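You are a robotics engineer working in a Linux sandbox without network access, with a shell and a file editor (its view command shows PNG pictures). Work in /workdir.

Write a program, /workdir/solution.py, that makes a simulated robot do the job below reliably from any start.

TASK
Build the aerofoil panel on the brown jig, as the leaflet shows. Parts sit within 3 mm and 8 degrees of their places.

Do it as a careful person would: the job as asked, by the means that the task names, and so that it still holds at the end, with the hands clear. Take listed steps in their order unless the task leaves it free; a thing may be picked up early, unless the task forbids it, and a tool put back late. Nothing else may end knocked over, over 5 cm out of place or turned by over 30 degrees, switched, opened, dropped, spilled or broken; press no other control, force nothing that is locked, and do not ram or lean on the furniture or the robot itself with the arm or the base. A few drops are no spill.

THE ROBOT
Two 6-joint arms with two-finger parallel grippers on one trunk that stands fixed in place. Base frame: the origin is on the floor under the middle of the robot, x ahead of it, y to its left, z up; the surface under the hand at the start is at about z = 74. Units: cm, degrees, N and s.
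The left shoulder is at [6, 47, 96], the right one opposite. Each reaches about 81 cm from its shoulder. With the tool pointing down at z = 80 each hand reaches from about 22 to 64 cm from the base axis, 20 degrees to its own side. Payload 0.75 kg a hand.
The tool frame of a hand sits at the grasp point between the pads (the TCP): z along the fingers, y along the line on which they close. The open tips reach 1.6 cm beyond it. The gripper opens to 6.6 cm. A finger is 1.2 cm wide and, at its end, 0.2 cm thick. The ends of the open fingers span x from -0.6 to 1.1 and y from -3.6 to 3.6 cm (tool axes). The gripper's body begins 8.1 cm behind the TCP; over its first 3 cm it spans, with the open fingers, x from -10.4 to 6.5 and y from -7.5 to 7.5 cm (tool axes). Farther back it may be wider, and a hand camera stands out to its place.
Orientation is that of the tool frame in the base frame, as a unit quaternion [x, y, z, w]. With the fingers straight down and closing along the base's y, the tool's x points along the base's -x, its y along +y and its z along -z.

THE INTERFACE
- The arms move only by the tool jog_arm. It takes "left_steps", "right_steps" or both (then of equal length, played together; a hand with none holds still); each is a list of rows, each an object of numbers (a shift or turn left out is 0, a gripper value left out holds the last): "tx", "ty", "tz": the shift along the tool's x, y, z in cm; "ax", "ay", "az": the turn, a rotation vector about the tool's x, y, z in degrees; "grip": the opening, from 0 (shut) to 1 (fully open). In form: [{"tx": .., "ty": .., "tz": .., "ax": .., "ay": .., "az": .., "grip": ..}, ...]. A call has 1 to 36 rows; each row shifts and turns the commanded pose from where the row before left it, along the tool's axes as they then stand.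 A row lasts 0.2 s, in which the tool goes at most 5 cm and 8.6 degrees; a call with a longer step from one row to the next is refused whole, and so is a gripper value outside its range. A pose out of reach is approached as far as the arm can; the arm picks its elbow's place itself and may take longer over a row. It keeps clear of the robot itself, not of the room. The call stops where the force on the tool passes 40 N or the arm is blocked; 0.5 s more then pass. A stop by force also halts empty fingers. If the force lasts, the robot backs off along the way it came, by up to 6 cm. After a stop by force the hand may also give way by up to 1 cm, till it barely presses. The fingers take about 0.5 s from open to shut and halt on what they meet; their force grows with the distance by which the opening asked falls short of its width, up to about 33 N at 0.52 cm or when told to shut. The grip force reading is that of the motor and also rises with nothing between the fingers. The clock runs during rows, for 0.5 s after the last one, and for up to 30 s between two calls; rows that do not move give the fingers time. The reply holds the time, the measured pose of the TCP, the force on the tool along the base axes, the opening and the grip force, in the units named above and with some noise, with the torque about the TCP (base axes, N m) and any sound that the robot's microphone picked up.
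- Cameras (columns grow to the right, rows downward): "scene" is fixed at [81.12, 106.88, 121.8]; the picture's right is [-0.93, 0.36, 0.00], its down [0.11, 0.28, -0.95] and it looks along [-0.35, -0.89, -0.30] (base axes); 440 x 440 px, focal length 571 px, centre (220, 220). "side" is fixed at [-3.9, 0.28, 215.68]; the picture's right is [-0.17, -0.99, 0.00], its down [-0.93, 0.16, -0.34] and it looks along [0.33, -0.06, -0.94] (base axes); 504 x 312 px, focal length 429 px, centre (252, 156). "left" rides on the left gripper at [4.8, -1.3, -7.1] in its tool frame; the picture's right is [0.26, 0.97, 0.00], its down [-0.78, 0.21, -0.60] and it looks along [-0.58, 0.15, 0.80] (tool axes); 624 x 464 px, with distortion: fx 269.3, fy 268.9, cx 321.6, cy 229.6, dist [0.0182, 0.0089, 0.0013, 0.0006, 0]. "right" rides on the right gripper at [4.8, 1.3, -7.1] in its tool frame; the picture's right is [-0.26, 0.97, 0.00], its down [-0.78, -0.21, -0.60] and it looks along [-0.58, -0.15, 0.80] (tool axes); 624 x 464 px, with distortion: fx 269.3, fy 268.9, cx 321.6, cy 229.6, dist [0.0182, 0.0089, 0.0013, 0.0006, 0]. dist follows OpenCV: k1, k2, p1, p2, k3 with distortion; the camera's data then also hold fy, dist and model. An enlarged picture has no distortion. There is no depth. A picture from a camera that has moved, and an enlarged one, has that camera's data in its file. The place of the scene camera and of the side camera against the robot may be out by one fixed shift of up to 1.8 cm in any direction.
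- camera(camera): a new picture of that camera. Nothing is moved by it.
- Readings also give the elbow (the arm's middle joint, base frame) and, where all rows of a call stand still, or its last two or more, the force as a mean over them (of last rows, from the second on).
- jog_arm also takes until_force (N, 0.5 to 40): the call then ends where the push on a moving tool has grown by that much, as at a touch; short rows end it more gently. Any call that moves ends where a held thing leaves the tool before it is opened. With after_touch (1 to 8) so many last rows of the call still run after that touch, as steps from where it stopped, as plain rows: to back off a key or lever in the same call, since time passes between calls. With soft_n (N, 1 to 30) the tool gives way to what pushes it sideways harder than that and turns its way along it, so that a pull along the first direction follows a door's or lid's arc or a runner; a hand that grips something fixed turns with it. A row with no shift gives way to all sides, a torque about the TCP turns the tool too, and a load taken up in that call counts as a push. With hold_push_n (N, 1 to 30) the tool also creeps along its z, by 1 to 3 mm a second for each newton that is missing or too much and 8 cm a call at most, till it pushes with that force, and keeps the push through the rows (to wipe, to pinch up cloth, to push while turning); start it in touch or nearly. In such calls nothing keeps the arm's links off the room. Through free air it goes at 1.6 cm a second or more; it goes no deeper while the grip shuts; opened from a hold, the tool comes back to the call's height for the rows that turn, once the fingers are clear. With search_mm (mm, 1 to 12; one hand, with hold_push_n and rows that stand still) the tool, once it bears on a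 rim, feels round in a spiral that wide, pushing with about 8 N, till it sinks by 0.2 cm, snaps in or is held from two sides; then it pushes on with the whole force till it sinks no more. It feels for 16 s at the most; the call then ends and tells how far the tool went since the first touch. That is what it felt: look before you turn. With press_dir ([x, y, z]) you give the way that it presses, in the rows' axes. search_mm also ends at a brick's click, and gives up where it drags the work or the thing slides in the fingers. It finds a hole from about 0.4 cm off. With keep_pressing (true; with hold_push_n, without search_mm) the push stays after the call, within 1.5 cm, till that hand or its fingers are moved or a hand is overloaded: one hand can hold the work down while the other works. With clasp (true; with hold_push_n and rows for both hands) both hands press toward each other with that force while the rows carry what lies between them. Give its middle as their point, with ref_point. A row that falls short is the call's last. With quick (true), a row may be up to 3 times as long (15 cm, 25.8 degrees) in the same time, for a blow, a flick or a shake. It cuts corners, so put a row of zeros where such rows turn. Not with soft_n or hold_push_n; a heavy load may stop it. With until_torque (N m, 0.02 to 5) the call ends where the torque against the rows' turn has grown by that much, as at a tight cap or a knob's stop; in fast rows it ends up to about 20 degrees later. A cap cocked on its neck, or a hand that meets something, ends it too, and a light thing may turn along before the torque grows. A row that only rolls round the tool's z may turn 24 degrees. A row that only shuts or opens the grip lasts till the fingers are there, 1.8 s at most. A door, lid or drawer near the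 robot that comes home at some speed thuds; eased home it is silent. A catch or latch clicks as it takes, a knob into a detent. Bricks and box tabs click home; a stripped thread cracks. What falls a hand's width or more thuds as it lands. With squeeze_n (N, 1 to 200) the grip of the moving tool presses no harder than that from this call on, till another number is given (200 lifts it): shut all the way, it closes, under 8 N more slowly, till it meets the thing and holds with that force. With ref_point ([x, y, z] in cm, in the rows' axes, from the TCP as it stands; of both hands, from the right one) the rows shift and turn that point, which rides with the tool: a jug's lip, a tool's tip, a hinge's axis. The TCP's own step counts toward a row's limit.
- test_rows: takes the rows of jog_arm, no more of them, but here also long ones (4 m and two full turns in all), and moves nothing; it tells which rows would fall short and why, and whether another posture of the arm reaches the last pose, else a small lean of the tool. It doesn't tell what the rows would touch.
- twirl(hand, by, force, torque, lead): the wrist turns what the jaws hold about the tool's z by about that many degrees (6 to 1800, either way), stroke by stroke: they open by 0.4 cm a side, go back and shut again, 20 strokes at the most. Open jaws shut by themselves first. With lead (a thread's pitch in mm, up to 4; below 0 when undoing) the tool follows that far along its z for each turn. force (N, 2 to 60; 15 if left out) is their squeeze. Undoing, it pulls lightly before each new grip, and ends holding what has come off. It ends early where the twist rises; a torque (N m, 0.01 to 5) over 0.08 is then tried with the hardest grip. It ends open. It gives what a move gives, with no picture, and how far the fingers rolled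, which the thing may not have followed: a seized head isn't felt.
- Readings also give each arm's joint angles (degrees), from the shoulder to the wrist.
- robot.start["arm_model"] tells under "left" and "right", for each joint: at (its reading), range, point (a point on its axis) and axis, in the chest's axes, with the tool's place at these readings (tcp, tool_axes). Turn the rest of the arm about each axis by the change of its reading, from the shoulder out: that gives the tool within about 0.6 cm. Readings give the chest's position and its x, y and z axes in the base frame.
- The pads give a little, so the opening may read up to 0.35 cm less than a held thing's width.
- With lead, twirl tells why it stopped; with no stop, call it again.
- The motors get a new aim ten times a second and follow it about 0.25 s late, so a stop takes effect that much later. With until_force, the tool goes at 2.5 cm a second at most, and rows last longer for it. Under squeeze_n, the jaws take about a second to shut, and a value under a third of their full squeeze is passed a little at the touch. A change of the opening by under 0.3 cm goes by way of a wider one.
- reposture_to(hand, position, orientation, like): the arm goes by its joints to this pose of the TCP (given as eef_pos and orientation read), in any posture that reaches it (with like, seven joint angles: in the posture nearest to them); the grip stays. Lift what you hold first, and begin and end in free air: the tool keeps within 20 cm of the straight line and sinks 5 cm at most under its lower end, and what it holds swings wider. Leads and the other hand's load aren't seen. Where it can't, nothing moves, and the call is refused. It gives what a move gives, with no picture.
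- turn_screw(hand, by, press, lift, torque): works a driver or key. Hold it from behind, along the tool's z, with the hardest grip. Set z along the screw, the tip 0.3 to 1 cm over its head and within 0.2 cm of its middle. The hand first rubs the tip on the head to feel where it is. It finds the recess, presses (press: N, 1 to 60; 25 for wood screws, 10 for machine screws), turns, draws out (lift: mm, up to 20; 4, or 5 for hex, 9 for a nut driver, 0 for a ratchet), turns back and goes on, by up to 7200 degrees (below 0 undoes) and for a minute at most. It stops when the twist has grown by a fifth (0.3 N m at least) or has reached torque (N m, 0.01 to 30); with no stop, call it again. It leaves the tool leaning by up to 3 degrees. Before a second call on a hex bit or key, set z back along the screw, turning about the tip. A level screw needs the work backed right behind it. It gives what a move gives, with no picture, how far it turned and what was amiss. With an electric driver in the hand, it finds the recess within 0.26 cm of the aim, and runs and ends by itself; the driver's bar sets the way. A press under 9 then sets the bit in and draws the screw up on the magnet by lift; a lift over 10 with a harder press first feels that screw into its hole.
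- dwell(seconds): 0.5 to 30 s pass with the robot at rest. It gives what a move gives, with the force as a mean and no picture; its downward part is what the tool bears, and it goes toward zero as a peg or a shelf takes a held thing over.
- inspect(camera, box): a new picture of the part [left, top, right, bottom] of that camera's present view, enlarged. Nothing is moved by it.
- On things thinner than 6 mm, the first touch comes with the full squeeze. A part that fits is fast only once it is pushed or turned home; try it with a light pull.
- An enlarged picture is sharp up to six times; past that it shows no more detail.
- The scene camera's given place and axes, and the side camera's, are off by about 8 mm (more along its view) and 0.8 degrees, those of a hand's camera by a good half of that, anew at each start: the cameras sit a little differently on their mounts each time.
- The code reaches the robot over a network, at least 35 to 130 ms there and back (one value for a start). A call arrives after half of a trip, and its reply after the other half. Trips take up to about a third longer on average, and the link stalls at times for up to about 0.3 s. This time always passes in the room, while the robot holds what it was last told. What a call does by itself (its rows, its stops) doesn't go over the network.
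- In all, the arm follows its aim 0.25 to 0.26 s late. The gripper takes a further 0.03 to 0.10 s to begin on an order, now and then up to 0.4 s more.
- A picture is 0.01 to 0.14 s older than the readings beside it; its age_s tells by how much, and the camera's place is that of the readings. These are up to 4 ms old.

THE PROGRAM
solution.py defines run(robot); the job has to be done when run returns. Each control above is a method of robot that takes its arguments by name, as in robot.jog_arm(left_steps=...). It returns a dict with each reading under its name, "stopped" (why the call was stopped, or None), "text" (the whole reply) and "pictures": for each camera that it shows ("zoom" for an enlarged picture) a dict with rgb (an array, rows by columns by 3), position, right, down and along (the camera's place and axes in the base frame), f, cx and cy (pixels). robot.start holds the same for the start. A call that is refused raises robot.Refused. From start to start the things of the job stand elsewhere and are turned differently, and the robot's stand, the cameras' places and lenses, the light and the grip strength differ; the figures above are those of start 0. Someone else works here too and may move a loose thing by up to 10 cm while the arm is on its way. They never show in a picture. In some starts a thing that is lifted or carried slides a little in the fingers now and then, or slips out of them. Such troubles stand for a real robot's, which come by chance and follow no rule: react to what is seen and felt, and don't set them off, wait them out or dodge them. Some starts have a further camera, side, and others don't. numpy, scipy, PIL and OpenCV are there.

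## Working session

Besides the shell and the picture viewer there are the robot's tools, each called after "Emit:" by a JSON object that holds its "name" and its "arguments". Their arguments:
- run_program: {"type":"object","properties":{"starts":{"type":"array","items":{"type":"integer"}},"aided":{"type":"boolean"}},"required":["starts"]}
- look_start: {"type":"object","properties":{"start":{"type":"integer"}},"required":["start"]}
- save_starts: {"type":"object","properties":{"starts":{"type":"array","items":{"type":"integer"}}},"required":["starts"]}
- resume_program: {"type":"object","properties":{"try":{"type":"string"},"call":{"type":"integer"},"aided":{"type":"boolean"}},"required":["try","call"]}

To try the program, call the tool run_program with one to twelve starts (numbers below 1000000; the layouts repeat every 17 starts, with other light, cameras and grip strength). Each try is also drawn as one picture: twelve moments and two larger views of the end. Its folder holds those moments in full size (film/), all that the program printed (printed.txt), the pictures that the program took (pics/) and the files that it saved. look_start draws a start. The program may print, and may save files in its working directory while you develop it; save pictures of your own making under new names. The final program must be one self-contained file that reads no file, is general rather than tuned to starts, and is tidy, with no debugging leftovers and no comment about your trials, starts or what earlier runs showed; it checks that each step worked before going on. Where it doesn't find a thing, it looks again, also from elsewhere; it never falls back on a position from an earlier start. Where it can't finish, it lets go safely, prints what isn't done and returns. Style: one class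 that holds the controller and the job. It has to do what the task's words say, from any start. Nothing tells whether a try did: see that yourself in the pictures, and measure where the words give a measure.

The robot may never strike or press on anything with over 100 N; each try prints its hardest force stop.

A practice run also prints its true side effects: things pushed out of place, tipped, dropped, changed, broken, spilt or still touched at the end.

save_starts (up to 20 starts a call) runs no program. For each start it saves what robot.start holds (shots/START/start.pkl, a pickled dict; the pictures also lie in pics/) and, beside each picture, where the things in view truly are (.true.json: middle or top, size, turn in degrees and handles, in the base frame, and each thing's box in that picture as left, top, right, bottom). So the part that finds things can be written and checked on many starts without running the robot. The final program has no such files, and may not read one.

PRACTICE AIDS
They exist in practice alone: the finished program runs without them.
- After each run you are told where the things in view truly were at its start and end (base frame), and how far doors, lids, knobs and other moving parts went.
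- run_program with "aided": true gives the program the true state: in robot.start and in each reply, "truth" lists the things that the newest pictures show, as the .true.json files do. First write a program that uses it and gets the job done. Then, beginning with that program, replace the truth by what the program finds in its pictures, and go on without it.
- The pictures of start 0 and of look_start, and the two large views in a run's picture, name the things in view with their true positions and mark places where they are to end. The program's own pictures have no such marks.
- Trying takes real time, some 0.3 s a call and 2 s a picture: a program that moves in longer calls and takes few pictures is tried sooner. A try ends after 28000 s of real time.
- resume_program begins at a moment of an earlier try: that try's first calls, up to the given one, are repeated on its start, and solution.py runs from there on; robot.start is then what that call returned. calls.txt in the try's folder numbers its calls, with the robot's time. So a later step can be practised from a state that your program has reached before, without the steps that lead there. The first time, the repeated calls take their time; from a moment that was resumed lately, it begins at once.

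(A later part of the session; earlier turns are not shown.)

```bash
cd /workdir; cat src/f_find.py src/g_plan.py
```

```text
    # ------------------------------------------------------------ finding the things

    def read_colours(self, view):
        """Gives a view its colours as against the table's, and marks the pixels where a loose part could show."""
        pixels = np.stack(np.meshgrid(np.arange(view.width), np.arange(view.height)), -1)
        x, y, _ = np.moveaxis(carry(inv(self.jig.place), view.ground(pixels, TABLE + 0.5)), -1, 0)
        to_camera, covered = inv(view.camera), np.zeros_like(view.free)
        view.board = view.silhouette(self.board, to_camera @ self.jig.place) > 0
        view.silhouette(self.fittings, to_camera @ self.jig.place, covered)
        for thing in self.things:
            if thing.place is not None and thing not in (self.jig, self.room, self.trunk, view.arm.body) and (thing.kind is None or thing.seat is not None):
                view.silhouette(thing.shape, to_camera @ thing.place, covered)
        view.open = ((x > -25.5) & (x < 40) & (y > -55) & (y < 46) & (view.free > 0)
                     & (cv2.dilate(covered, np.ones((3, 3), np.uint8)) == 0))
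        colour, table = np.log(view.tone - 15), view.open & ~view.board
        if table.sum() > 4000:
            colour -= np.median(colour[table], 0)
        elif view.board.any():
            colour -= np.median(colour[view.board], 0) - [0.22, 0.02, -0.35]
        bright = colour.mean(2)
        coarse = np.where(table, np.clip(bright * 200 + 128, 0, 255), 128).astype(np.uint8)[::6, ::6]
        around = cv2.resize(cv2.medianBlur(np.ascontiguousarray(coarse), 25), bright.shape[::-1])
        view.colours = colour[..., 0] - colour[..., 2], colour[..., 0] - colour[..., 1], bright - (around - 128.0) / 200

    def refine(self, view, thing, place, spread, reaches=(4, 2)):
        """Fits a thing in a picture near a place in the room."""
        fit = view.fit(thing.shape, inv(view.camera) @ place, spread, self.screens(view, thing), reaches)
        return fit._replace(place=view.camera @ fit.place)

    def climb(self, score, places, steps, rounds=8, frame=np.eye(4)):
        """The best pose that random steps in a frame of its own, ever shorter, reach from many guesses, and its score."""
        for k in range(rounds):
            places = places[np.argsort(-score(places))[:20]]
            moves = self.random.normal(size=(30 * len(places), 6)) * steps * 0.7 ** k
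            places = np.r_[places, np.repeat(places, 30, 0) @ frame @ exp6(moves * (self.random.random(moves.shape) < 0.6)) @ inv(frame)]
        scores = score(places)
        return places[scores.argmax()], scores.max()

    def track(self, views, thing, frame, *leeways):
        """Finds a thing near its known place, from which it may be off in a frame by the first leeway, or, less likely,
        by a later one. Tells whether it is there."""
        expected, frame = thing.place, inv(thing.place) @ frame
        sights = [(view, inv(view.camera), self.screens(view, thing)) for view in views]
        outlines = [view.edges(thing.shape, to_camera @ expected, screens, 5) for view, to_camera, screens in sights]
        if min(len(outline[0]) for outline in outlines) < 6:
            return False

        def cost(places, sigmas):
            return 0.004 * ((log6(inv(expected @ frame) @ places @ frame) / sigmas) ** 2).sum(-1)

        def score(places, sigmas):
            return np.mean([view.scores(outline, inv(view.camera) @ places, 1.5)
                            for view, outline in zip(views, outlines)], 0) - cost(places, sigmas)

        def fitted(start, sigmas, handicap):
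            place, spread, fits = expected, adjoint(frame) @ doubt(*sigmas) @ adjoint(frame).T, []
            for view, to_camera, screens in sights:
                fits.append(view.fit(thing.shape, to_camera @ place, spread, screens, (4, 3, 2), to_camera @ start))
                place = start = view.camera @ fits[-1].place
                spread = fits[-1].spread
            return np.mean([fit.quality for fit in fits]) - cost(place, sigmas) - handicap, np.mean([fit.share for fit in fits]), place

        results = [fitted(expected, leeways[0], 0)]
        for k, sigmas in enumerate(np.array(leeways)):
            guesses = expected @ frame @ exp6(self.random.normal(size=(1500 + 3000 * k, 6)) * sigmas * 1.3) @ inv(frame)
            scores = score(guesses, sigmas)
            for _ in range(1 + 3 * k):
                close = np.linalg.norm(log6(inv(guesses[scores.argmax()] @ frame) @ guesses @ frame) / leeways[0] * (sigmas > leeways[0]), axis=1) < 1.5
                start = self.climb(lambda places: score(places, sigmas), guesses[close], np.array(leeways[0]) / 2, 2, frame)[0]
                results.append(fitted(start, sigmas, 0.02 + 0.04 * k))
                scores[close] = -np.inf
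        quality, share, place = max(results, key=lambda result: result[0])
        views[0].share = share, quality, log6(inv(expected @ frame) @ place @ frame)
        if share > 0.5:
            thing.place = place
        return share > 0.5

    @staticmethod
    def contrast(views, masks, inside, outside):
        """A score for poses: how much more of the masks lies under some points than under others."""
        images = [np.dstack([cv2.GaussianBlur((mask & (view.free > 0)).astype(np.float32), (0, 0), 1.0), view.free])
                  for view, mask in zip(views, masks)]

        def share(places, points):
            hits, seen = np.moveaxis(sum(view.sample(image, view.pixel(carry(inv(view.camera) @ places, points)))
                                         for view, image in zip(views, images)).sum(1), -1, 0)
            return hits / (seen + 0.1 * len(points))

        return lambda places: share(places, inside) - sum(share(places, points) for points in outside) / len(outside)

    def find_leaflet(self, views):
        """Finds the leaflet by the step from table to paper along its foot and its sides."""
        def rim(offsets):
            u, d = grid(np.linspace(0, 1, 12), offsets)
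            up, across = np.r_[d, 1 + 8 * u, 1 + 8 * u], np.r_[40 * u - 20, d - 21, 21 - d]
            return np.c_[up / 2, across, 0.45 + up * 0.87]

        paper = [abs(view.colours[0]) + 0.3 * np.maximum(view.colours[2], 0) > 0.06 for view in views]
        x, y, yaw = grid(np.arange(10, 26.0), np.arange(-10, 11, 2), np.arange(-12, 13, 3))
        self.leaflet.place, _ = self.climb(self.contrast(views, paper, rim([0.25, 0.8, 1.6]), [rim([-0.25, -0.8, -1.6])]),
                                           self.jig.place @ shift(x, y, -BOARD) @ spin("z", yaw), [0.6, 1.2, 0, 0, 0, 2])

    def find_rack(self, views):
        """Finds the rack by the edges of the ribs in it, and tells the dark end ribs from the others."""
        plywood, lanes = self.kinds["plywood rib"], shift(y=2.6 * (np.arange(8) - 3.5))
        full = Shape().add(self.rack.shape, np.eye(4))
        for lane in lanes:
            full.add(plywood.shape, lane)
        place = self.jig.place @ shift(-1.5, 33, 1.6 - BOARD)
        for size in (1.0, 0.3):
            outlines = [view.edges(full, inv(view.camera) @ place, view.fingers, 14) for view in views]
            x, y, yaw = size * np.array(grid(np.arange(-4, 4.1, 0.8), np.arange(-4, 4.1, 0.4), np.arange(-6, 7, 3)))
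            place, _ = self.climb(lambda places: sum(view.scores(outline, inv(view.camera) @ places, 1.2 + size)
                                                     for view, outline in zip(views, outlines)),
                                  place @ shift(x, y) @ spin("z", yaw), size * np.array([0.4, 0.2, 0.1, 0, 0, 1.5]), 5)
        shares = []
        for view in views:
            place, _, share, _, _ = self.refine(view, Thing(full), place, doubt(0.2, 0.2, 0.1, 0.2, 0.2, 0.5))
            shares.append(share)
        if max(shares) < 0.45:
            return False
        self.rack.place, view = place, views[-1]
        face = [(x, 0.25 * np.sign((inv(place) @ view.camera)[1, 3]), z) for x, z in ((-5, 2.1), (-4.4, 2.1), (-2, 2.1), (-1, 2.05), (0.5, 1.9))]
        warmth = np.median(view.sample(view.colours[0], view.project(carry(place @ lanes, face))), 1)
        for lane, rank in zip(lanes, warmth.argsort().argsort()):
            kind = self.kinds["end rib"] if rank < 2 else plywood
            self.things.append(Thing(kind.shape, place @ lane, kind))
        return True

    def find_bars(self, views, kind):
        """The poses and merits of the long parts of a kind that show in some pictures."""
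        masks = [kind.colour(*view.colours) & view.open & ~view.board for view in views]
        along = np.linspace(-17.2, 17.2, 40)
        axis, found = np.c_[0 * along, along, 0 * along], []
        ends = [np.array([(0, end * y, 0) for y in (17.9, 18.2, 18.6)]) for end in (-1, 1)]

        def outside(heights, low, high):
            return np.maximum(TABLE + low - heights, 0) + 0.05 * np.maximum(heights - TABLE - high, 0)

        for _ in range(2):
            spots = np.concatenate([view.ground(np.argwhere(mask)[:, ::-1], TABLE + 1) for view, mask in zip(views, masks)])
            if len(spots) < 300:
                break
            a, b = spots[self.random.integers(len(spots), size=(2, 4000))]
            guesses = (pose(a) @ spin("z", np.degrees(np.arctan2(*(b - a).T[1::-1])) % 180 - 90)
                       @ shift(0, self.random.uniform(-12, 12, len(a)), self.random.uniform(-0.6, 0.6, len(a))))
            score = self.contrast(views, masks, axis, [axis[::2] + [0.9, 0, 0], axis[::2] - [0.9, 0, 0], *ends])
            for _ in range(2):
                place, merit = self.climb(lambda places: score(places) - outside(carry(places, axis[[0, -1]])[..., 2], 0.3, 1.8).sum(1),
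                                          guesses, [0.3, 2, 0.4, 1.5, 0, 1])
                guesses = place @ shift(*grid([-0.3, 0, 0.3], np.arange(-15, 15, 0.2), [-0.6, 0, 0.6]))
            if merit < 0.45:
                break
            thing, spread = Thing(kind.shape, place, kind), doubt(0.2, 0.4, 0.4, 1.2, 12 * (kind.name == "spruce spar") + 0.1, 0.5)
            for view, mask in zip(views, masks):
                thing.place, spread, share, _, _ = self.refine(view, thing, thing.place, spread + doubt(0.06, 0.1))
                thing.merit = max(thing.merit, merit + share)
                mask &= cv2.dilate(view.silhouette(kind.shape, inv(view.camera) @ thing.place), np.ones((7, 7), np.uint8)) == 0
            found.append(thing)
        return found

    @staticmethod
    def lying(place, slack=1.0):
        """The covariance, in its own frame, of a part that lies on a level surface."""
        A = adjoint(inv(pose(R=place[:3, :3])))
        return A @ doubt(0.4 * slack, 0.4 * slack, 0.2, 0.6, 0.6, 6 * slack) @ A.T

    def blobs(self, view, kind):
        """The patches of a kind's colour that are about its size: where each lies, and its mask."""
        mask = (kind.colour(*view.colours) & view.open).astype(np.uint8)
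        mask = cv2.morphologyEx(mask, cv2.MORPH_OPEN, np.ones((3, 3), np.uint8))
        if kind.white is not None:
            near = cv2.distanceTransform(1 - mask, cv2.DIST_L2, 3) < 1.7 * view.f / (view.camera[2, 3] - TABLE)
            mask[near & view.open & ((view.colours[2] > 0.22) | (view.colours[0] < -0.35))] = 1
        mask = cv2.morphologyEx(mask, cv2.MORPH_CLOSE, np.ones((7, 7), np.uint8))
        sizes = np.sort(np.ptp(kind.shape.cloud, axis=0))
        for outline in cv2.findContours(mask, cv2.RETR_EXTERNAL, cv2.CHAIN_APPROX_NONE)[0]:
            outline = cv2.convexHull(outline)
            pixel = outline[:, 0].astype(float).mean(0)
            middle = view.ground(pixel, TABLE + 1.3)
            rays = unit(view.ground(outline[:, 0], TABLE) - view.camera[:3, 3]) * np.linalg.norm(middle - view.camera[:3, 3])
            area = np.linalg.norm(np.cross(rays - rays.mean(0), np.roll(rays, 1, 0) - rays.mean(0)).sum(0)) / 2
            if 0.18 < area / (sizes[1] * sizes[2]) < 1.9:
                yield middle, cv2.fillConvexPoly(np.zeros_like(mask), outline, 1)

    def explain(self, view, thing, mask):
        """The merit of the resting pose of a part that best fills a patch, and that pose."""
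        left, top, width, height = cv2.boundingRect(mask)
        margin = max(width, height) // 2 + 4
        window = np.s_[max(top - margin, 0):top + height + margin, max(left - margin, 0):left + width + margin]
        corner, patch = (window[1].start, window[0].start), mask[window] > 0
        rows, columns = np.nonzero(patch)
        centre, to_camera = np.array([columns.mean(), rows.mean()]) + corner, inv(view.camera)
        def drawn(place, floor):
            known = patch | view.open[window] & ~(view.board[window] & (floor == TABLE))
            return (view.silhouette(thing.shape, to_camera @ place, np.zeros(patch.shape, np.uint8), corner) > 0) & known

        def overlap(place, floor):
            own = drawn(place, floor)
            return (own & patch).sum() / (patch.sum() + 0.5 * (own & ~patch).sum()) + whiteness(place)

        def whiteness(place):
            if thing.kind.white is None:
                return 0
            return 0.4 * np.clip(4 * view.sample(view.colours[2], view.project(carry(place, thing.kind.white))) + 0.4, 0, 1).mean() - 0.1

        def lies_there(place, floor):
            gaps = self.board.gap(carry(inv(self.jig.place) @ shift(z=-0.8 * (floor > TABLE)) @ place, thing.shape.cloud), 1)
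            return gaps.min() > -0.5 if floor == TABLE else (gaps < 0).sum() > 0.1 * len(gaps)

        guesses = []
        for floor in (TABLE, TABLE + BOARD):
            edge = (abs(carry(inv(self.jig.place), view.ground(centre, floor + 1))[:2]) - (9.5, 19)).max()
            for k, rest in enumerate(thing.kind.rests if (edge > -2 if floor == TABLE else edge < 0.5) else []):
                half = carry(rest, thing.shape.solids[0][0])[:, 2].mean()
                middle = view.ground(centre, floor + half)
                for yaw in range(0, 360, 15):
                    place = shift(*middle[:2], floor) @ spin("z", yaw) @ rest
                    rows, columns = np.nonzero(drawn(place, floor))
                    if len(rows):
                        place = pose(middle - view.ground(np.array([columns.mean(), rows.mean()]) + corner, floor + half)) @ place
                        if edge > 4 or lies_there(place, floor):
                            guesses.append((overlap(place, floor) + 0.05 * (k == 0), k, floor, place))
        results = []
        for _, k, floor, place in sorted(guesses, key=lambda guess: -guess[0]):
            if len(results) < 6 and all(apart(place, other @ thing.kind.turns)[1].min() > 25 for _, other in results):
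                place, _, share, _, found = self.refine(view, thing, place, self.lying(place), (6, 3, 2))
                results.append((overlap(place, floor) + share + 0.02 * found / np.sqrt(patch.sum()) + 0.08 * (k == 0), place))
        return max(results, key=lambda result: result[0], default=(0, None))

    def note(self, thing):
        """Enters a loose part that was seen well enough, unless a better sighting has its place."""
        rivals = [other for other in self.things if other.kind and self.overlap(thing, other)]
        if thing.merit > 1.5 and all(other.seat is None and not self.holder(other) and other.merit < thing.merit for other in rivals):
            self.things = [other for other in self.things if other not in rivals] + [thing]

    @staticmethod
    def overlap(one, other):
        return other.shape.gap(carry(inv(other.place) @ one.place, one.shape.cloud * 0.6 + one.shape.cloud.mean(0) * 0.4), 0.3).mean() < 0.2

    def scan(self, view, among=None):
        """Notes the small parts that a picture shows, and the spots that only look like one."""
        for kind in among or [self.kinds[name] for name in ("foam block", "tray", "servo", "pitot block")]:
            for middle, mask in self.blobs(view, kind):
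                thing = Thing(kind.shape, None, kind)
                if np.linalg.norm(middle - view.camera[:3, 3]) < 46:
                    thing.merit, thing.place = self.explain(view, thing, mask)
                if thing.merit > 1.6:
                    self.note(thing)
                else:
                    self.hints.append((kind, middle))

    def forget(self, thing):
        self.things.remove(thing)
        self.hints.append((thing.kind, thing.place[:3, 3]))

    def find_again(self, view, thing):
        """Measures a loose part from close by; if it is gone, it is forgotten."""
        before, kind = thing.place, thing.kind
        self.read_colours(view)
        if kind.long or "rib" in kind.name:
            if self.track([view], thing, before, [0.25, 0.25, 0.25, 1.5, 6 if kind.name == "spruce spar" else 1, 1]):
                return
        else:
            for middle, mask in self.blobs(view, kind):
                if np.linalg.norm(middle - before[:3, 3]) < 3.5:
                    merit, place = self.explain(view, thing, mask)
                    if merit > 1.5:
                        thing.merit, thing.place = merit, min(place @ kind.turns, key=lambda each: apart(each, before)[1])
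                        return
        self.forget(thing)
        if not kind.long:
            self.scan(view, [kind])
        raise Failed(f"a {kind.name} is not where it was")

    # ------------------------------------------------------------ planning

    def reach_costs(self, places, tools):
        """For each place of a part, what it costs the arms to hold it by each grasp: the right arm's columns, then the left's."""
        room = np.concatenate([arm.room(arm.joints(places[:, None] @ tools)) for arm in self.arms], 1)
        return np.where(room > 3, np.maximum(14 - room, 0) / 5, np.inf)

    def access_costs(self, thing, places, tools, openings, lift, leeway=0.0):
        """The same where the part lies among other things and the open hand has to come and go from above."""
        costs = np.maximum(self.reach_costs(places, tools), self.reach_costs(shift(z=4) @ places, tools))
        poses = places[:, None] @ np.r_[tools, tools]
        costs[poses[..., 2, 2] > -0.5] = np.inf
        costs += np.maximum((poses @ self.right.mount)[..., 2, 2] + 0.75, 0) * 5
        skip = [thing] + [arm.body for arm in self.arms]
        for opening in np.unique(openings):
            chosen = np.isfinite(costs) & (np.r_[openings, openings] == opening)
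            if chosen.any():
                room = np.minimum(*(self.clearance(gripper(opening), way, skip, 0.7)
                                    for way in (shift(z=lift) @ poses[chosen], backed(poses[chosen], 2.5))))
                room += np.broadcast_to(leeway, costs.shape)[chosen]
                costs[chosen] += np.where(room > 0.03, 5 * np.maximum(0.7 - room, 0), np.inf)
        return costs

    def table_places(self, thing):
        """Places on free parts of the table where a part may be put down."""
        x, y = grid(np.arange(-20, 21, 3), np.arange(-48, 30, 3))
        spots = self.jig.place @ shift(x, y, 1 - BOARD)
        ball = Shape().box(span(0, 1), span(0, 1), (0, 1))
        need = np.ptp(thing.shape.cloud, axis=0).max() / 2 + 2.5
        spots = spots[self.clearance(ball, spots, [thing, self.room] + [arm.body for arm in self.arms], need) >= need]
        distances = np.array([abs(np.linalg.norm(spots[:, :2, 3] - arm.shoulder[:2], axis=1) - 38) for arm in self.arms])
        best = sorted({each.argmin() for each in (*distances, distances.max(0))}) if len(spots) and not thing.kind.long else []
        return (spots[best, None, None] @ shift(z=-1) @ spin("z", np.arange(0, 360, 20))[:, None] @ thing.kind.rests[:1]).reshape(-1, 4, 4)

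    def meeting_places(self):
        """Places in the air, between the arms, where a part may change hands."""
        x, y, z = self.random.uniform((28, -12, TABLE + 16), (44, 6, TABLE + 30), (700, 3)).T
        return shift(x, y, z) @ pose(R=Rotation.random(len(x), random_state=self.random).as_matrix())

    def plan(self, thing, seat):
        """The cheapest way to bring a part to its seat, over changes of hands and of grasp.

        Gives the cost and the first move: a method and its arguments."""
        kind, holder = thing.kind, self.holder(thing)
        grasps = kind.grasps + ([(inv(holder.hold), holder.span, 0.0)] if holder else [])
        tools, widths, own = (np.array(column) for column in zip(*grasps))
        n, own = len(grasps), np.r_[own, own]
        own = own + np.random.default_rng(self.failures).random(2 * n) * min(2.5 * self.failures, 12)     # try other ways after a failure
        sources = thing.place @ kind.turns
        goals = (shift(z=kind.drops)[:, None] @ self.jig.place @ seat.place @ kind.turns).reshape(-1, 4, 4)
        leeway = np.tile(0.25 * (np.arange(n) >= len(kind.grasps)), 2)
        seating = self.access_costs(thing, goals, tools, opened(widths, 0.5), 0, leeway) + np.repeat(kind.drops - kind.drops[0], len(kind.turns))[:, None] * 6
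        graph = np.full((2 * n + 2, 2 * n + 2), np.inf)
        graph[:-2, -1] = seating.min(0) + own + 1
        if holder:
            graph[-2, self.arms.index(holder) * n + n - 1] = 1
        else:
            taking = self.access_costs(thing, sources, tools, opened(widths), 0.3)
            graph[-2, :-2] = taking.min(0) + own / 2 + 1
        relays, moves = None, {}
        if (graph[-2] + graph[:, -1]).min() > self.RELAY + 6:
            relays = [(places, self.reach_costs(places, tools)) for places in (self.meeting_places(), self.table_places(thing))]
            relays[1][1][np.tile((relays[1][0][:, None] @ tools)[..., 2, 2] > -0.5, 2)] = np.inf
            air, table = (np.isfinite(costs).T.astype(np.float32) @ np.isfinite(costs) > 0 for _, costs in relays)
            air &= np.arange(2 * n)[:, None] // n != np.arange(2 * n) // n
            if holder:
                air[:, [n - 1, 2 * n - 1]] = table[:, [n - 1, 2 * n - 1]] = False
        for _ in range(1500):
            if relays:
                graph[:-2, :-2] = np.where(air, self.RELAY, np.where(table, 1.3 * self.RELAY, np.inf)) + own / 2
            totals, before = dijkstra(graph, indices=2 * n, return_predecessors=True)
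            if not np.isfinite(totals[-1]):
                break
            route = [before[-1]]
            while before[route[0]] != 2 * n:
                route.insert(0, before[route[0]])
            untried = [pair for pair in zip(route[:-1], route[1:]) if pair not in moves]
            if not untried:
                arm, grasp = self.arms[route[0] // n], grasps[route[0] % n]
                if not holder:
                    return totals[-1], self.pick, (arm, thing, sources[taking[:, route[0]].argmin()], grasp)
                if len(route) == 1:
                    return totals[-1], self.insert, (arm, seat, goals[seating[:, route[0]].argmin()])
                return totals[-1], *moves[route[0], route[1]]
            a, b = untried[0]
            giver, taker = self.arms[a // n], self.arms[b // n]
            if air[a, b]:
                air[a] &= np.tile(self.side_by_side(kind, grasps[a % n]) + [False] * bool(holder), 2)
                place = self.meeting(thing, *relays[0], (a, b), (grasps[a % n], grasps[b % n])) if air[a, b] else None
                air[a, b] = place is not None
                if air[a, b]:
                    moves[a, b] = self.hand_over, (giver, taker, place, grasps[b % n])
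            else:
                places, costs = relays[1]
                for node in (a, b):
                    if node not in moves:
                        moves[node] = costs[:, node] = self.access_costs(
                            thing, places, tools[[node % n]], opened(widths[[node % n]]), 0.3)[:, node // n]
                        table[node] = table[:, node] = table[node] & np.isfinite(costs + costs[:, [node]]).any(0)
                if table[a, b]:
                    moves[a, b] = self.put_down, (giver, places[(costs[:, a] + costs[:, b]).argmin()])
        return np.inf, None, None

    def side_by_side(self, kind, grasp):
        """Which of a kind's grasps leave room for this one at the same time."""
        key = kind.name, grasp[0].tobytes()
        if key not in self.known_pairs:
            tools, widths, _ = (np.array(column) for column in zip(*kind.grasps))
            room = np.zeros(len(tools))
            for width in np.unique(widths):
                room[widths == width] = gripper(opened(grasp[1], 0.8)).clearance(
                    gripper(opened(width)), inv(grasp[0]) @ tools[widths == width], 0.4)
            self.known_pairs[key] = list(room > 0.3)
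        return self.known_pairs[key]

    def meeting(self, thing, places, costs, nodes, grasps):
        """The best of some places for two hands to hold a part at once, if any will do."""
        arms = [self.arms[2 * node // costs.shape[1]] for node in nodes]
        total = costs[:, nodes].sum(1)
        places, total = places[np.isfinite(total)], total[np.isfinite(total)]
        postures = [[arm.joints(places @ grasp[0] @ shift(z=-back)) for back in (0, 6)] for arm, grasp in zip(arms, grasps)]
        total = total + sum(abs(q[0] - arm.q).max(1) / 150 + np.where(arm.room(q[1]) > 3, 0, np.inf) for arm, q in zip(arms, postures))
        total[~(elbow_room(arms[0], postures[0][0], arms[1], postures[1][0]) > 2)] = np.inf
        skip = [thing] + [arm.body for arm in arms]
        for k in np.argsort(total)[:min(6, np.isfinite(total).sum())]:
            shapes = [(thing.shape, places[[k]])] + [(gripper(3.0), places[[k]] @ grasp[0] @ shift(z=np.array([0, -6]))) for grasp in grasps]
            if all(self.clearance(shape, at, skip, 3).min() >= 3 for shape, at in shapes):
                return places[k]
        return None
```

```bash
cd /workdir; cat src/h_move.py src/i_job.py
```

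```text
    # ------------------------------------------------------------ fine moves

    def glide(self, arm, *goals, **options):
        """Takes a hand along straight lines through poses."""
        tools = []
        for a, b in zip((arm.tool(), *goals), goals):
            distance, angle = apart(a, b)
            tools.extend(a @ exp6(log6(inv(a) @ b) * np.linspace(0, 1, int(max(distance / 0.9, angle / 4)) + 2)[1:, None]))
        postures = arm.joints(np.array(tools))
        if arm.room(postures).min() < -8:
            raise Failed(f"a way is out of the {arm.name} arm's reach")
        self.follow(arm, postures, arm.sag, **options)

    def nudge(self, arm, goal):
        """One correction of the aim toward a pose; a joint that has to turn back is first taken across its play."""
        miss = arm.joints(goal) - arm.q
        if not abs(miss).max() < 20 or abs(arm.load()).max() > 6:
            raise Failed(f"the {arm.name} arm does not get to a pose")
        crossing = np.where(abs(miss) > 0.04, np.sign(miss) * Arm.PLAY - arm.slack, 0)
        self.drive(arm, self.spaced(arm, [arm.aim, arm.aim + 0.9 * miss + 0.8 * crossing]))

    def steady(self, arm, goal, tolerance, tries=4, points=((0, 0, 1.6),), sink=0.0):
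        """Corrects a hand in free air till some points of it are near enough; it may stay too low by sink."""
        for k in range(tries):
            miss = carry(arm.tool(), points) - carry(goal, points)
            low = np.clip(-miss[:, 2].mean(), 0, sink)
            if np.linalg.norm((miss + [0, 0, low]) * [1, 1, 0.3 if sink else 1], axis=1).max() < tolerance * (1 + 0.1 * k):
                break
            self.nudge(arm, shift(z=-low) @ goal)
        arm.sag = arm.load()

    def lower(self, arm, goal, push=0.6):
        """Takes a hand straight down to a pose, or till the aim lies that far under it because it bears on something."""
        for _ in range(18):
            height = arm.tool()[2, 3] - goal[2, 3]
            if height < 0.05 or arm.strain() > push:
                break
            self.nudge(arm, shift(z=max(height - 0.45, -0.1)) @ goal)

    # ------------------------------------------------------------ handling the parts

    def measure_hold(self, arm, views=None):
        """Finds how a part lies in the fingers: flat between the pads, but it may have slid or turned there.

        Tells whether it lies much as before, so that the plan still holds."""
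        if not arm.grips(arm.span):
            self.lose(arm)
            raise Failed("a part is no longer in the fingers")
        views, pads = views or [self.look(arm)], shift(0.24, 0, 1.2)
        arm.held.place = arm.tool() @ arm.anchor
        if not self.track(views, arm.held, arm.tool() @ pads, [0.25, 0.04, 0.25, 0.7, 4, 0.7], [0.7, 0.04, 0.7, 0.7, 13, 0.7]):
            raise Failed("a held part does not show")
        arm.hold = inv(arm.tool()) @ arm.held.place
        slide = log6(inv(pads) @ arm.hold @ inv(arm.anchor) @ pads) * [1, 0, 1, 0, 1, 0]
        if np.linalg.norm(slide[:3]) < 0.45 and abs(slide[4]) < 7:
            return True
        arm.anchor = pads @ exp6(slide) @ inv(pads) @ arm.anchor
        return False

    def lose(self, arm):
        self.forget(arm.held)
        arm.held = None

    def close_on(self, arm, thing, grasp, away):
        """Brings the open fingers round a part, along a way that a function of the distance gives, and shuts them."""
        tool, width, _ = grasp
        goal = thing.place @ tool
        self.glide(arm, away(goal, 3.5), away(goal, 2.6), width=opened(width))
        self.steady(arm, away(goal, 2.4), 0.25, sink=0.4)
        self.glide(arm, away(goal, 0.35))
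        self.steady(arm, goal, 0.12)
        off = log6(inv(arm.tool()) @ goal)
        if np.linalg.norm(off[:3]) > 0.6:
            raise Failed("the fingers did not get round a part")
        self.drive(arm, [], 2, 0, squeeze_n=thing.kind.squeeze)
        if not arm.grips(width):
            self.grip(arm, opened(width))
            self.glide(arm, away(goal, 6))
            raise Failed("the fingers did not close on a part")
        arm.held, arm.span = thing, width
        arm.hold = arm.anchor = exp6(off * [1, 0, 1, 0, 1, 0]) @ inv(tool)

    def open_to_look(self, arm, pose_there, width):
        wide = self.free_room(arm, pose_there[None], 6.6)[0] > 0.5
        self.travel(arm, pose_there, width=6.6 if wide else opened(width))
        return self.look(arm)

    def pick(self, arm, thing, place, grasp):
        """Looks at a part once more from close by and, if it lies as planned for, takes and lifts it."""
        thing.place = place
        self.park(self.other(arm))
        self.find_again(self.open_to_look(arm, backed(place @ grasp[0], 6.5), grasp[1]), thing)
        distance, angle = apart(place, thing.place)
        if distance < 1.0 and angle < 10:
            self.close_on(arm, thing, grasp, backed)
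            self.glide(arm, shift(z=5) @ arm.tool())
            self.measure_hold(arm)

    def hand_over(self, giver, taker, place, grasp):
        thing = giver.held
        self.travel(giver, place @ inv(giver.hold))
        if not self.measure_hold(giver):
            return
        view = self.open_to_look(taker, thing.place @ grasp[0] @ shift(z=-6), grasp[1])
        held_at = thing.place
        if not self.track([view], thing, held_at @ grasp[0], [0.3, 0.3, 0.3, 1, 1, 1]):
            raise Failed("the second hand does not see the part")
        taker.trim, thing.place = held_at @ inv(thing.place), held_at
        self.close_on(taker, thing, grasp, lambda tool, distance: tool @ shift(z=-distance))
        giver.held = None
        self.grip(giver, opened(giver.span, 0.8))
        self.glide(giver, giver.tool() @ shift(z=-7))
        self.park(giver)
        self.measure_hold(taker)

    def let_go(self, arm, by):
        self.grip(arm, opened(arm.span, by))
        arm.held = None
        self.glide(arm, backed(arm.tool(), 6))

    def put_down(self, arm, place):
        self.travel(arm, shift(z=4) @ place @ inv(arm.hold))
        if self.measure_hold(arm):
            self.glide(arm, shift(z=0.7) @ place @ inv(arm.hold))
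            self.lower(arm, shift(z=-0.5) @ place @ inv(arm.hold), 0.35)
            self.let_go(arm, 1.4)

    def set_aside(self, arm):
        """Lets go of whatever a hand holds just above a free part of the table."""
        x, y, yaw = grid(np.arange(-21, 16, 3), np.arange(-48, 46, 3), np.arange(0, 360, 45))
        depth = max(carry(arm.hold, arm.held.shape.cloud)[:, 2].max(), 1.7)
        tools = self.jig.place @ shift(x, y, depth + 0.4 - BOARD) @ pointing(yaw)
        tools = tools[arm.room(arm.joints(tools)) > 8]
        tools = tools[np.argsort(np.linalg.norm(tools[:, :3, 3] - carry(self.jig.place, (-5, 30 * arm.side, 0)), axis=1))]
        self.park(self.other(arm))
        for some in np.array_split(tools, 30):
            some = some[self.clearance(arm.held.shape, shift(z=1.6) @ some @ arm.hold, [arm.held, arm.body], 1.9) >= 1.9]
            some = some[self.free_room(arm, shift(z=1.2) @ some) > 1.4] if len(some) else some
            if len(some):
                self.travel(arm, shift(z=5) @ some[0])
                self.glide(arm, shift(z=1.2) @ some[0])
                self.lower(arm, some[0], 0.35)
                self.forget(arm.held)
                return self.let_go(arm, 2.5)
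        raise Failed("there is no room to put a part down")

    def watch(self, arm):
        """Measures the jig and the hold in one picture; the other hand looks at the end of a long part."""
        views = [self.look(each) for each in ([self.other(arm), arm] if arm.held.kind.long else [arm])]
        for view in views:
            self.calibrate(view)
        return self.measure_hold(arm, views)

    def misfit(self, thing, place):
        """How far the ends of a part lie beside, and how far above, where they would at a place."""
        ends = thing.shape.ends()
        misses = min(carry(thing.place @ thing.kind.turns, ends) - carry(place, ends), key=lambda each: abs(each).sum())
        return np.linalg.norm(misses[:, :2], axis=1).max(), misses[:, 2].max()

    def rub(self, arm, size):
        """Moves a hand's aim to and fro, along the span and across it, while it bears on something."""
        tool, load = arm.tool(), arm.load()
        moves = [shift(y=size), shift(y=-size), shift(0.6 * size, 0.6 * size), shift(-0.6 * size, -0.6 * size),
                 shift(-0.6 * size, 0.4 * size), shift(0.6 * size, -0.4 * size), shift()]
        self.follow(arm, np.repeat(arm.joints(np.array(moves) @ tool), 3, 0), load)

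    def insert(self, arm, seat, goal):
        """Lines a held part up over its seat, lowers it in, and lets go once it is seen to be in."""
        thing, helper = arm.held, self.other(arm)
        drop = goal[2, 3] - (self.jig.place @ seat.place)[2, 3]

        def above(height):
            return shift(z=height - drop) @ goal @ inv(arm.hold)

        if not thing.kind.long:
            self.park(helper)
        self.travel(arm, above(seat.depth + 4))
        self.glide(arm, above(seat.depth + 1.3))
        if thing.kind.long:
            self.travel(helper, self.viewpoint(helper, carry(self.jig.place, (seat.place[0, 3], 17 * helper.side, 1)), 19), width=6.6)
        for _ in range(3):
            for height, tolerance in ((0.9, 0.2), (0.65, 0.075)):
                if not self.watch(arm):
                    return
                self.steady(arm, above(seat.depth + height), tolerance, 9, carry(arm.hold, thing.shape.ends()), 0.4)
            for size in (0, 0.3, 0.5):
                if size:
                    self.rub(arm, size)
                self.lower(arm, above(drop - 0.15))
                self.watch(arm)
                beside, over = self.misfit(thing, goal)
                if beside < 0.3 and over < 0.6 * (seat.depth - drop):
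                    self.let_go(arm, 0.5)
                    thing.place = shift(z=-drop) @ goal
                    return self.check_seat(arm, thing, seat)
            self.glide(arm, shift(z=seat.depth + 1.3 - (thing.place[2, 3] - goal[2, 3] + drop)) @ arm.tool())
        raise Failed(f"the {seat.name} does not go in")

    def sits(self, views, thing, place):
        """Measures a part that should be at a place, and tells whether it is."""
        thing.place = place
        if self.track(views, thing, place, [0.15, 0.15, 0.25, 1, 1.5, 0.7]) and max(self.misfit(thing, place)) < 0.3:
            thing.place = place
        else:
            return False
        return True

    def check_seat(self, arm, thing, seat):
        self.grip(arm, 6.6)
        views = [self.look(each) for each in ([self.other(arm), arm] if thing.kind.long else [arm])]
        for view in views:
            self.calibrate(view)
        if self.sits(views, thing, thing.place):
            thing.seat = seat
            if "rib" in seat.name:
                self.reference = Shape().add(self.reference, np.eye(4)).add(thing.shape, seat.place)

    # ------------------------------------------------------------ the job

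    def view_of(self, arm, x, y, distance, *attitude):
        """A picture of a spot of the table, given from the jig."""
        self.park(self.other(arm))
        self.travel(arm, self.viewpoint(arm, carry(self.jig.place, (x, y, -BOARD)), distance, *attitude), width=6.6)
        view = self.look(arm)
        self.read_colours(view)
        return view

    def survey(self):
        """Finds the leaflet, the rack with the ribs, and the loose parts."""
        left, right = self.left, self.right
        leaflet_views, bar_views = [self.view_of(left, 13, 12, 32)], [self.view_of(left, -21, 8, 32)]
        for distance in (0, 4, -4, 8):
            if self.find_rack([self.view_of(left, -2, 33, 32 + distance), self.view_of(left, -2, 33, 26 + distance, -90, 25, -90)]):
                break
        else:
            raise Failed("the rack was not found")
        leaflet_views.append(self.view_of(right, 13, -12, 32))
        self.find_leaflet(leaflet_views)
        for view in leaflet_views:
            self.read_colours(view)
            self.scan(view)
        for x in (19, 7, -6, -19):
            self.scan(self.view_of(right, x, -40, 32))
        bar_views.append(self.view_of(right, -21, -8, 32))
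        self.scan(bar_views[-1])
        for kind in self.kinds.values():
            if kind.long:
                for thing in self.find_bars(bar_views, kind):
                    self.note(thing)
        for name, kind in self.kinds.items():
            self.search(kind, sum(seat.name == name for seat in self.steps))

    def loose(self, kind):
        return [thing for thing in self.things if thing.kind is kind and thing.seat is None]

    def next_hint(self, kind):
        """The newest spot, in the jig's frame, that hinted at a kind of part and has no known part on it."""
        for k, (hinted, spot) in reversed(list(enumerate(self.hints))):
            if hinted is kind:
                del self.hints[k]
                if all(np.linalg.norm(carry(thing.place, thing.shape.cloud.mean(0)) - spot) > 2.5 for thing in self.things if thing.kind and not thing.seat):
                    return carry(inv(self.jig.place), spot)[:2]
        return None

    def search(self, kind, count=1):
        """Looks for parts of a kind till so many are known: closely where there were hints, then all over the table."""
        spots = np.array([(x, y) for x in (-20, -7, 6, 19) for y in (-44, -28, -10, 10, 28) if x < 15 or abs(y) > 20], float)
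        spots, here, views = list(spots + self.random.normal(size=spots.shape) * 2), np.array([0, -20]), []
        while spots and len(self.loose(kind)) < count:
            hint = self.next_hint(kind) if len(views) % 3 < 2 else None
            here = spots.pop(np.linalg.norm(spots - here, axis=1).argmin()) if hint is None else hint
            try:
                views.append(self.view_of(self.left if here[1] > 8 else self.right, *here, 33 if kind.long else 26 if hint is None else 21))
            except Failed:
                continue
            if kind.long:
                for thing in self.find_bars(views[-3:], kind):
                    self.note(thing)
            else:
                self.scan(views[-1], [kind])

    def recover(self):
        """Takes the hands up from whatever they are at, and puts aside a part whose hold can't be made out."""
        for arm in self.arms:
            try:
                if self.free_room(arm, arm.tool()[None])[0] < 1.4:
                    self.glide(arm, shift(z=5) @ arm.tool())
                if arm.held:
                    try:
                        self.measure_hold(arm)
                    except Failed:
                        if arm.held:
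                            self.set_aside(arm)
            except Failed as failure:
                print(failure)

    def advance(self, seat):
        """Makes the next move toward a filled seat."""
        kind = self.kinds[seat.name]
        self.search(kind)
        parts = [arm.held for arm in self.arms if arm.held] or self.loose(kind)
        if not parts:
            raise Failed(f"no {seat.name} was found")
        _, move, arguments = min((self.plan(part, seat) for part in parts), key=lambda plan: plan[0])
        if move is None:
            for part in parts if self.failures % 2 else ():
                self.set_aside(self.holder(part)) if self.holder(part) else self.forget(part)
            raise Failed(f"there is no way to bring a {seat.name} to its place")
        move(*arguments)

    def filled(self, seat):
        return any(thing.seat is seat for thing in self.things)

    def fill(self, seat):
        """Brings a part to a seat, move by move, with a new plan after each."""
        self.failures = 0
        for _ in range(40):
            try:
                self.advance(seat)
            except Failed as failure:
                print(failure)
                self.recover()
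                self.failures += 1
            if self.filled(seat):
                return
            if self.failures > 9:
                break
        raise Failed(f"gave up on the {seat.name}")

    def check_panel(self):
        """Looks the finished panel over from both ends; a part that is not where it belongs loses its seat."""
        views = []
        for arm in self.arms:
            for y, lean in ((11, 0), (2, 15)):
                views.append(self.view_of(arm, -1, y * arm.side, 25, 0, lean, 0))
                self.calibrate(views[-1])
        for thing in [thing for thing in self.things if thing.seat]:
            place = thing.place
            nearest = sorted(views, key=lambda view: np.linalg.norm(view.camera[:3, 3] - place[:3, 3]))
            if not self.sits(views[::2] if thing.kind.long else nearest[:2], thing, place):
                thing.seat = None

    def leave(self):
        """Lets go of everything and takes the hands clear."""
        for arm in self.arms:
            try:
                if arm.held:
                    self.set_aside(arm)
                self.park(arm)
            except Failed as failure:
                print(failure)

    def build(self):
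        try:
            self.get_bearings()
            self.survey()
            for seat in self.steps:
                self.fill(seat)
            self.check_panel()
        except Failed as failure:
            print(failure)
        self.leave()
        missing = [f"{seat.name} (part {k + 1})" for k, seat in enumerate(self.steps) if not self.filled(seat)]
        print("Not done: " + ", ".join(missing) if missing else "The panel is built.")
```

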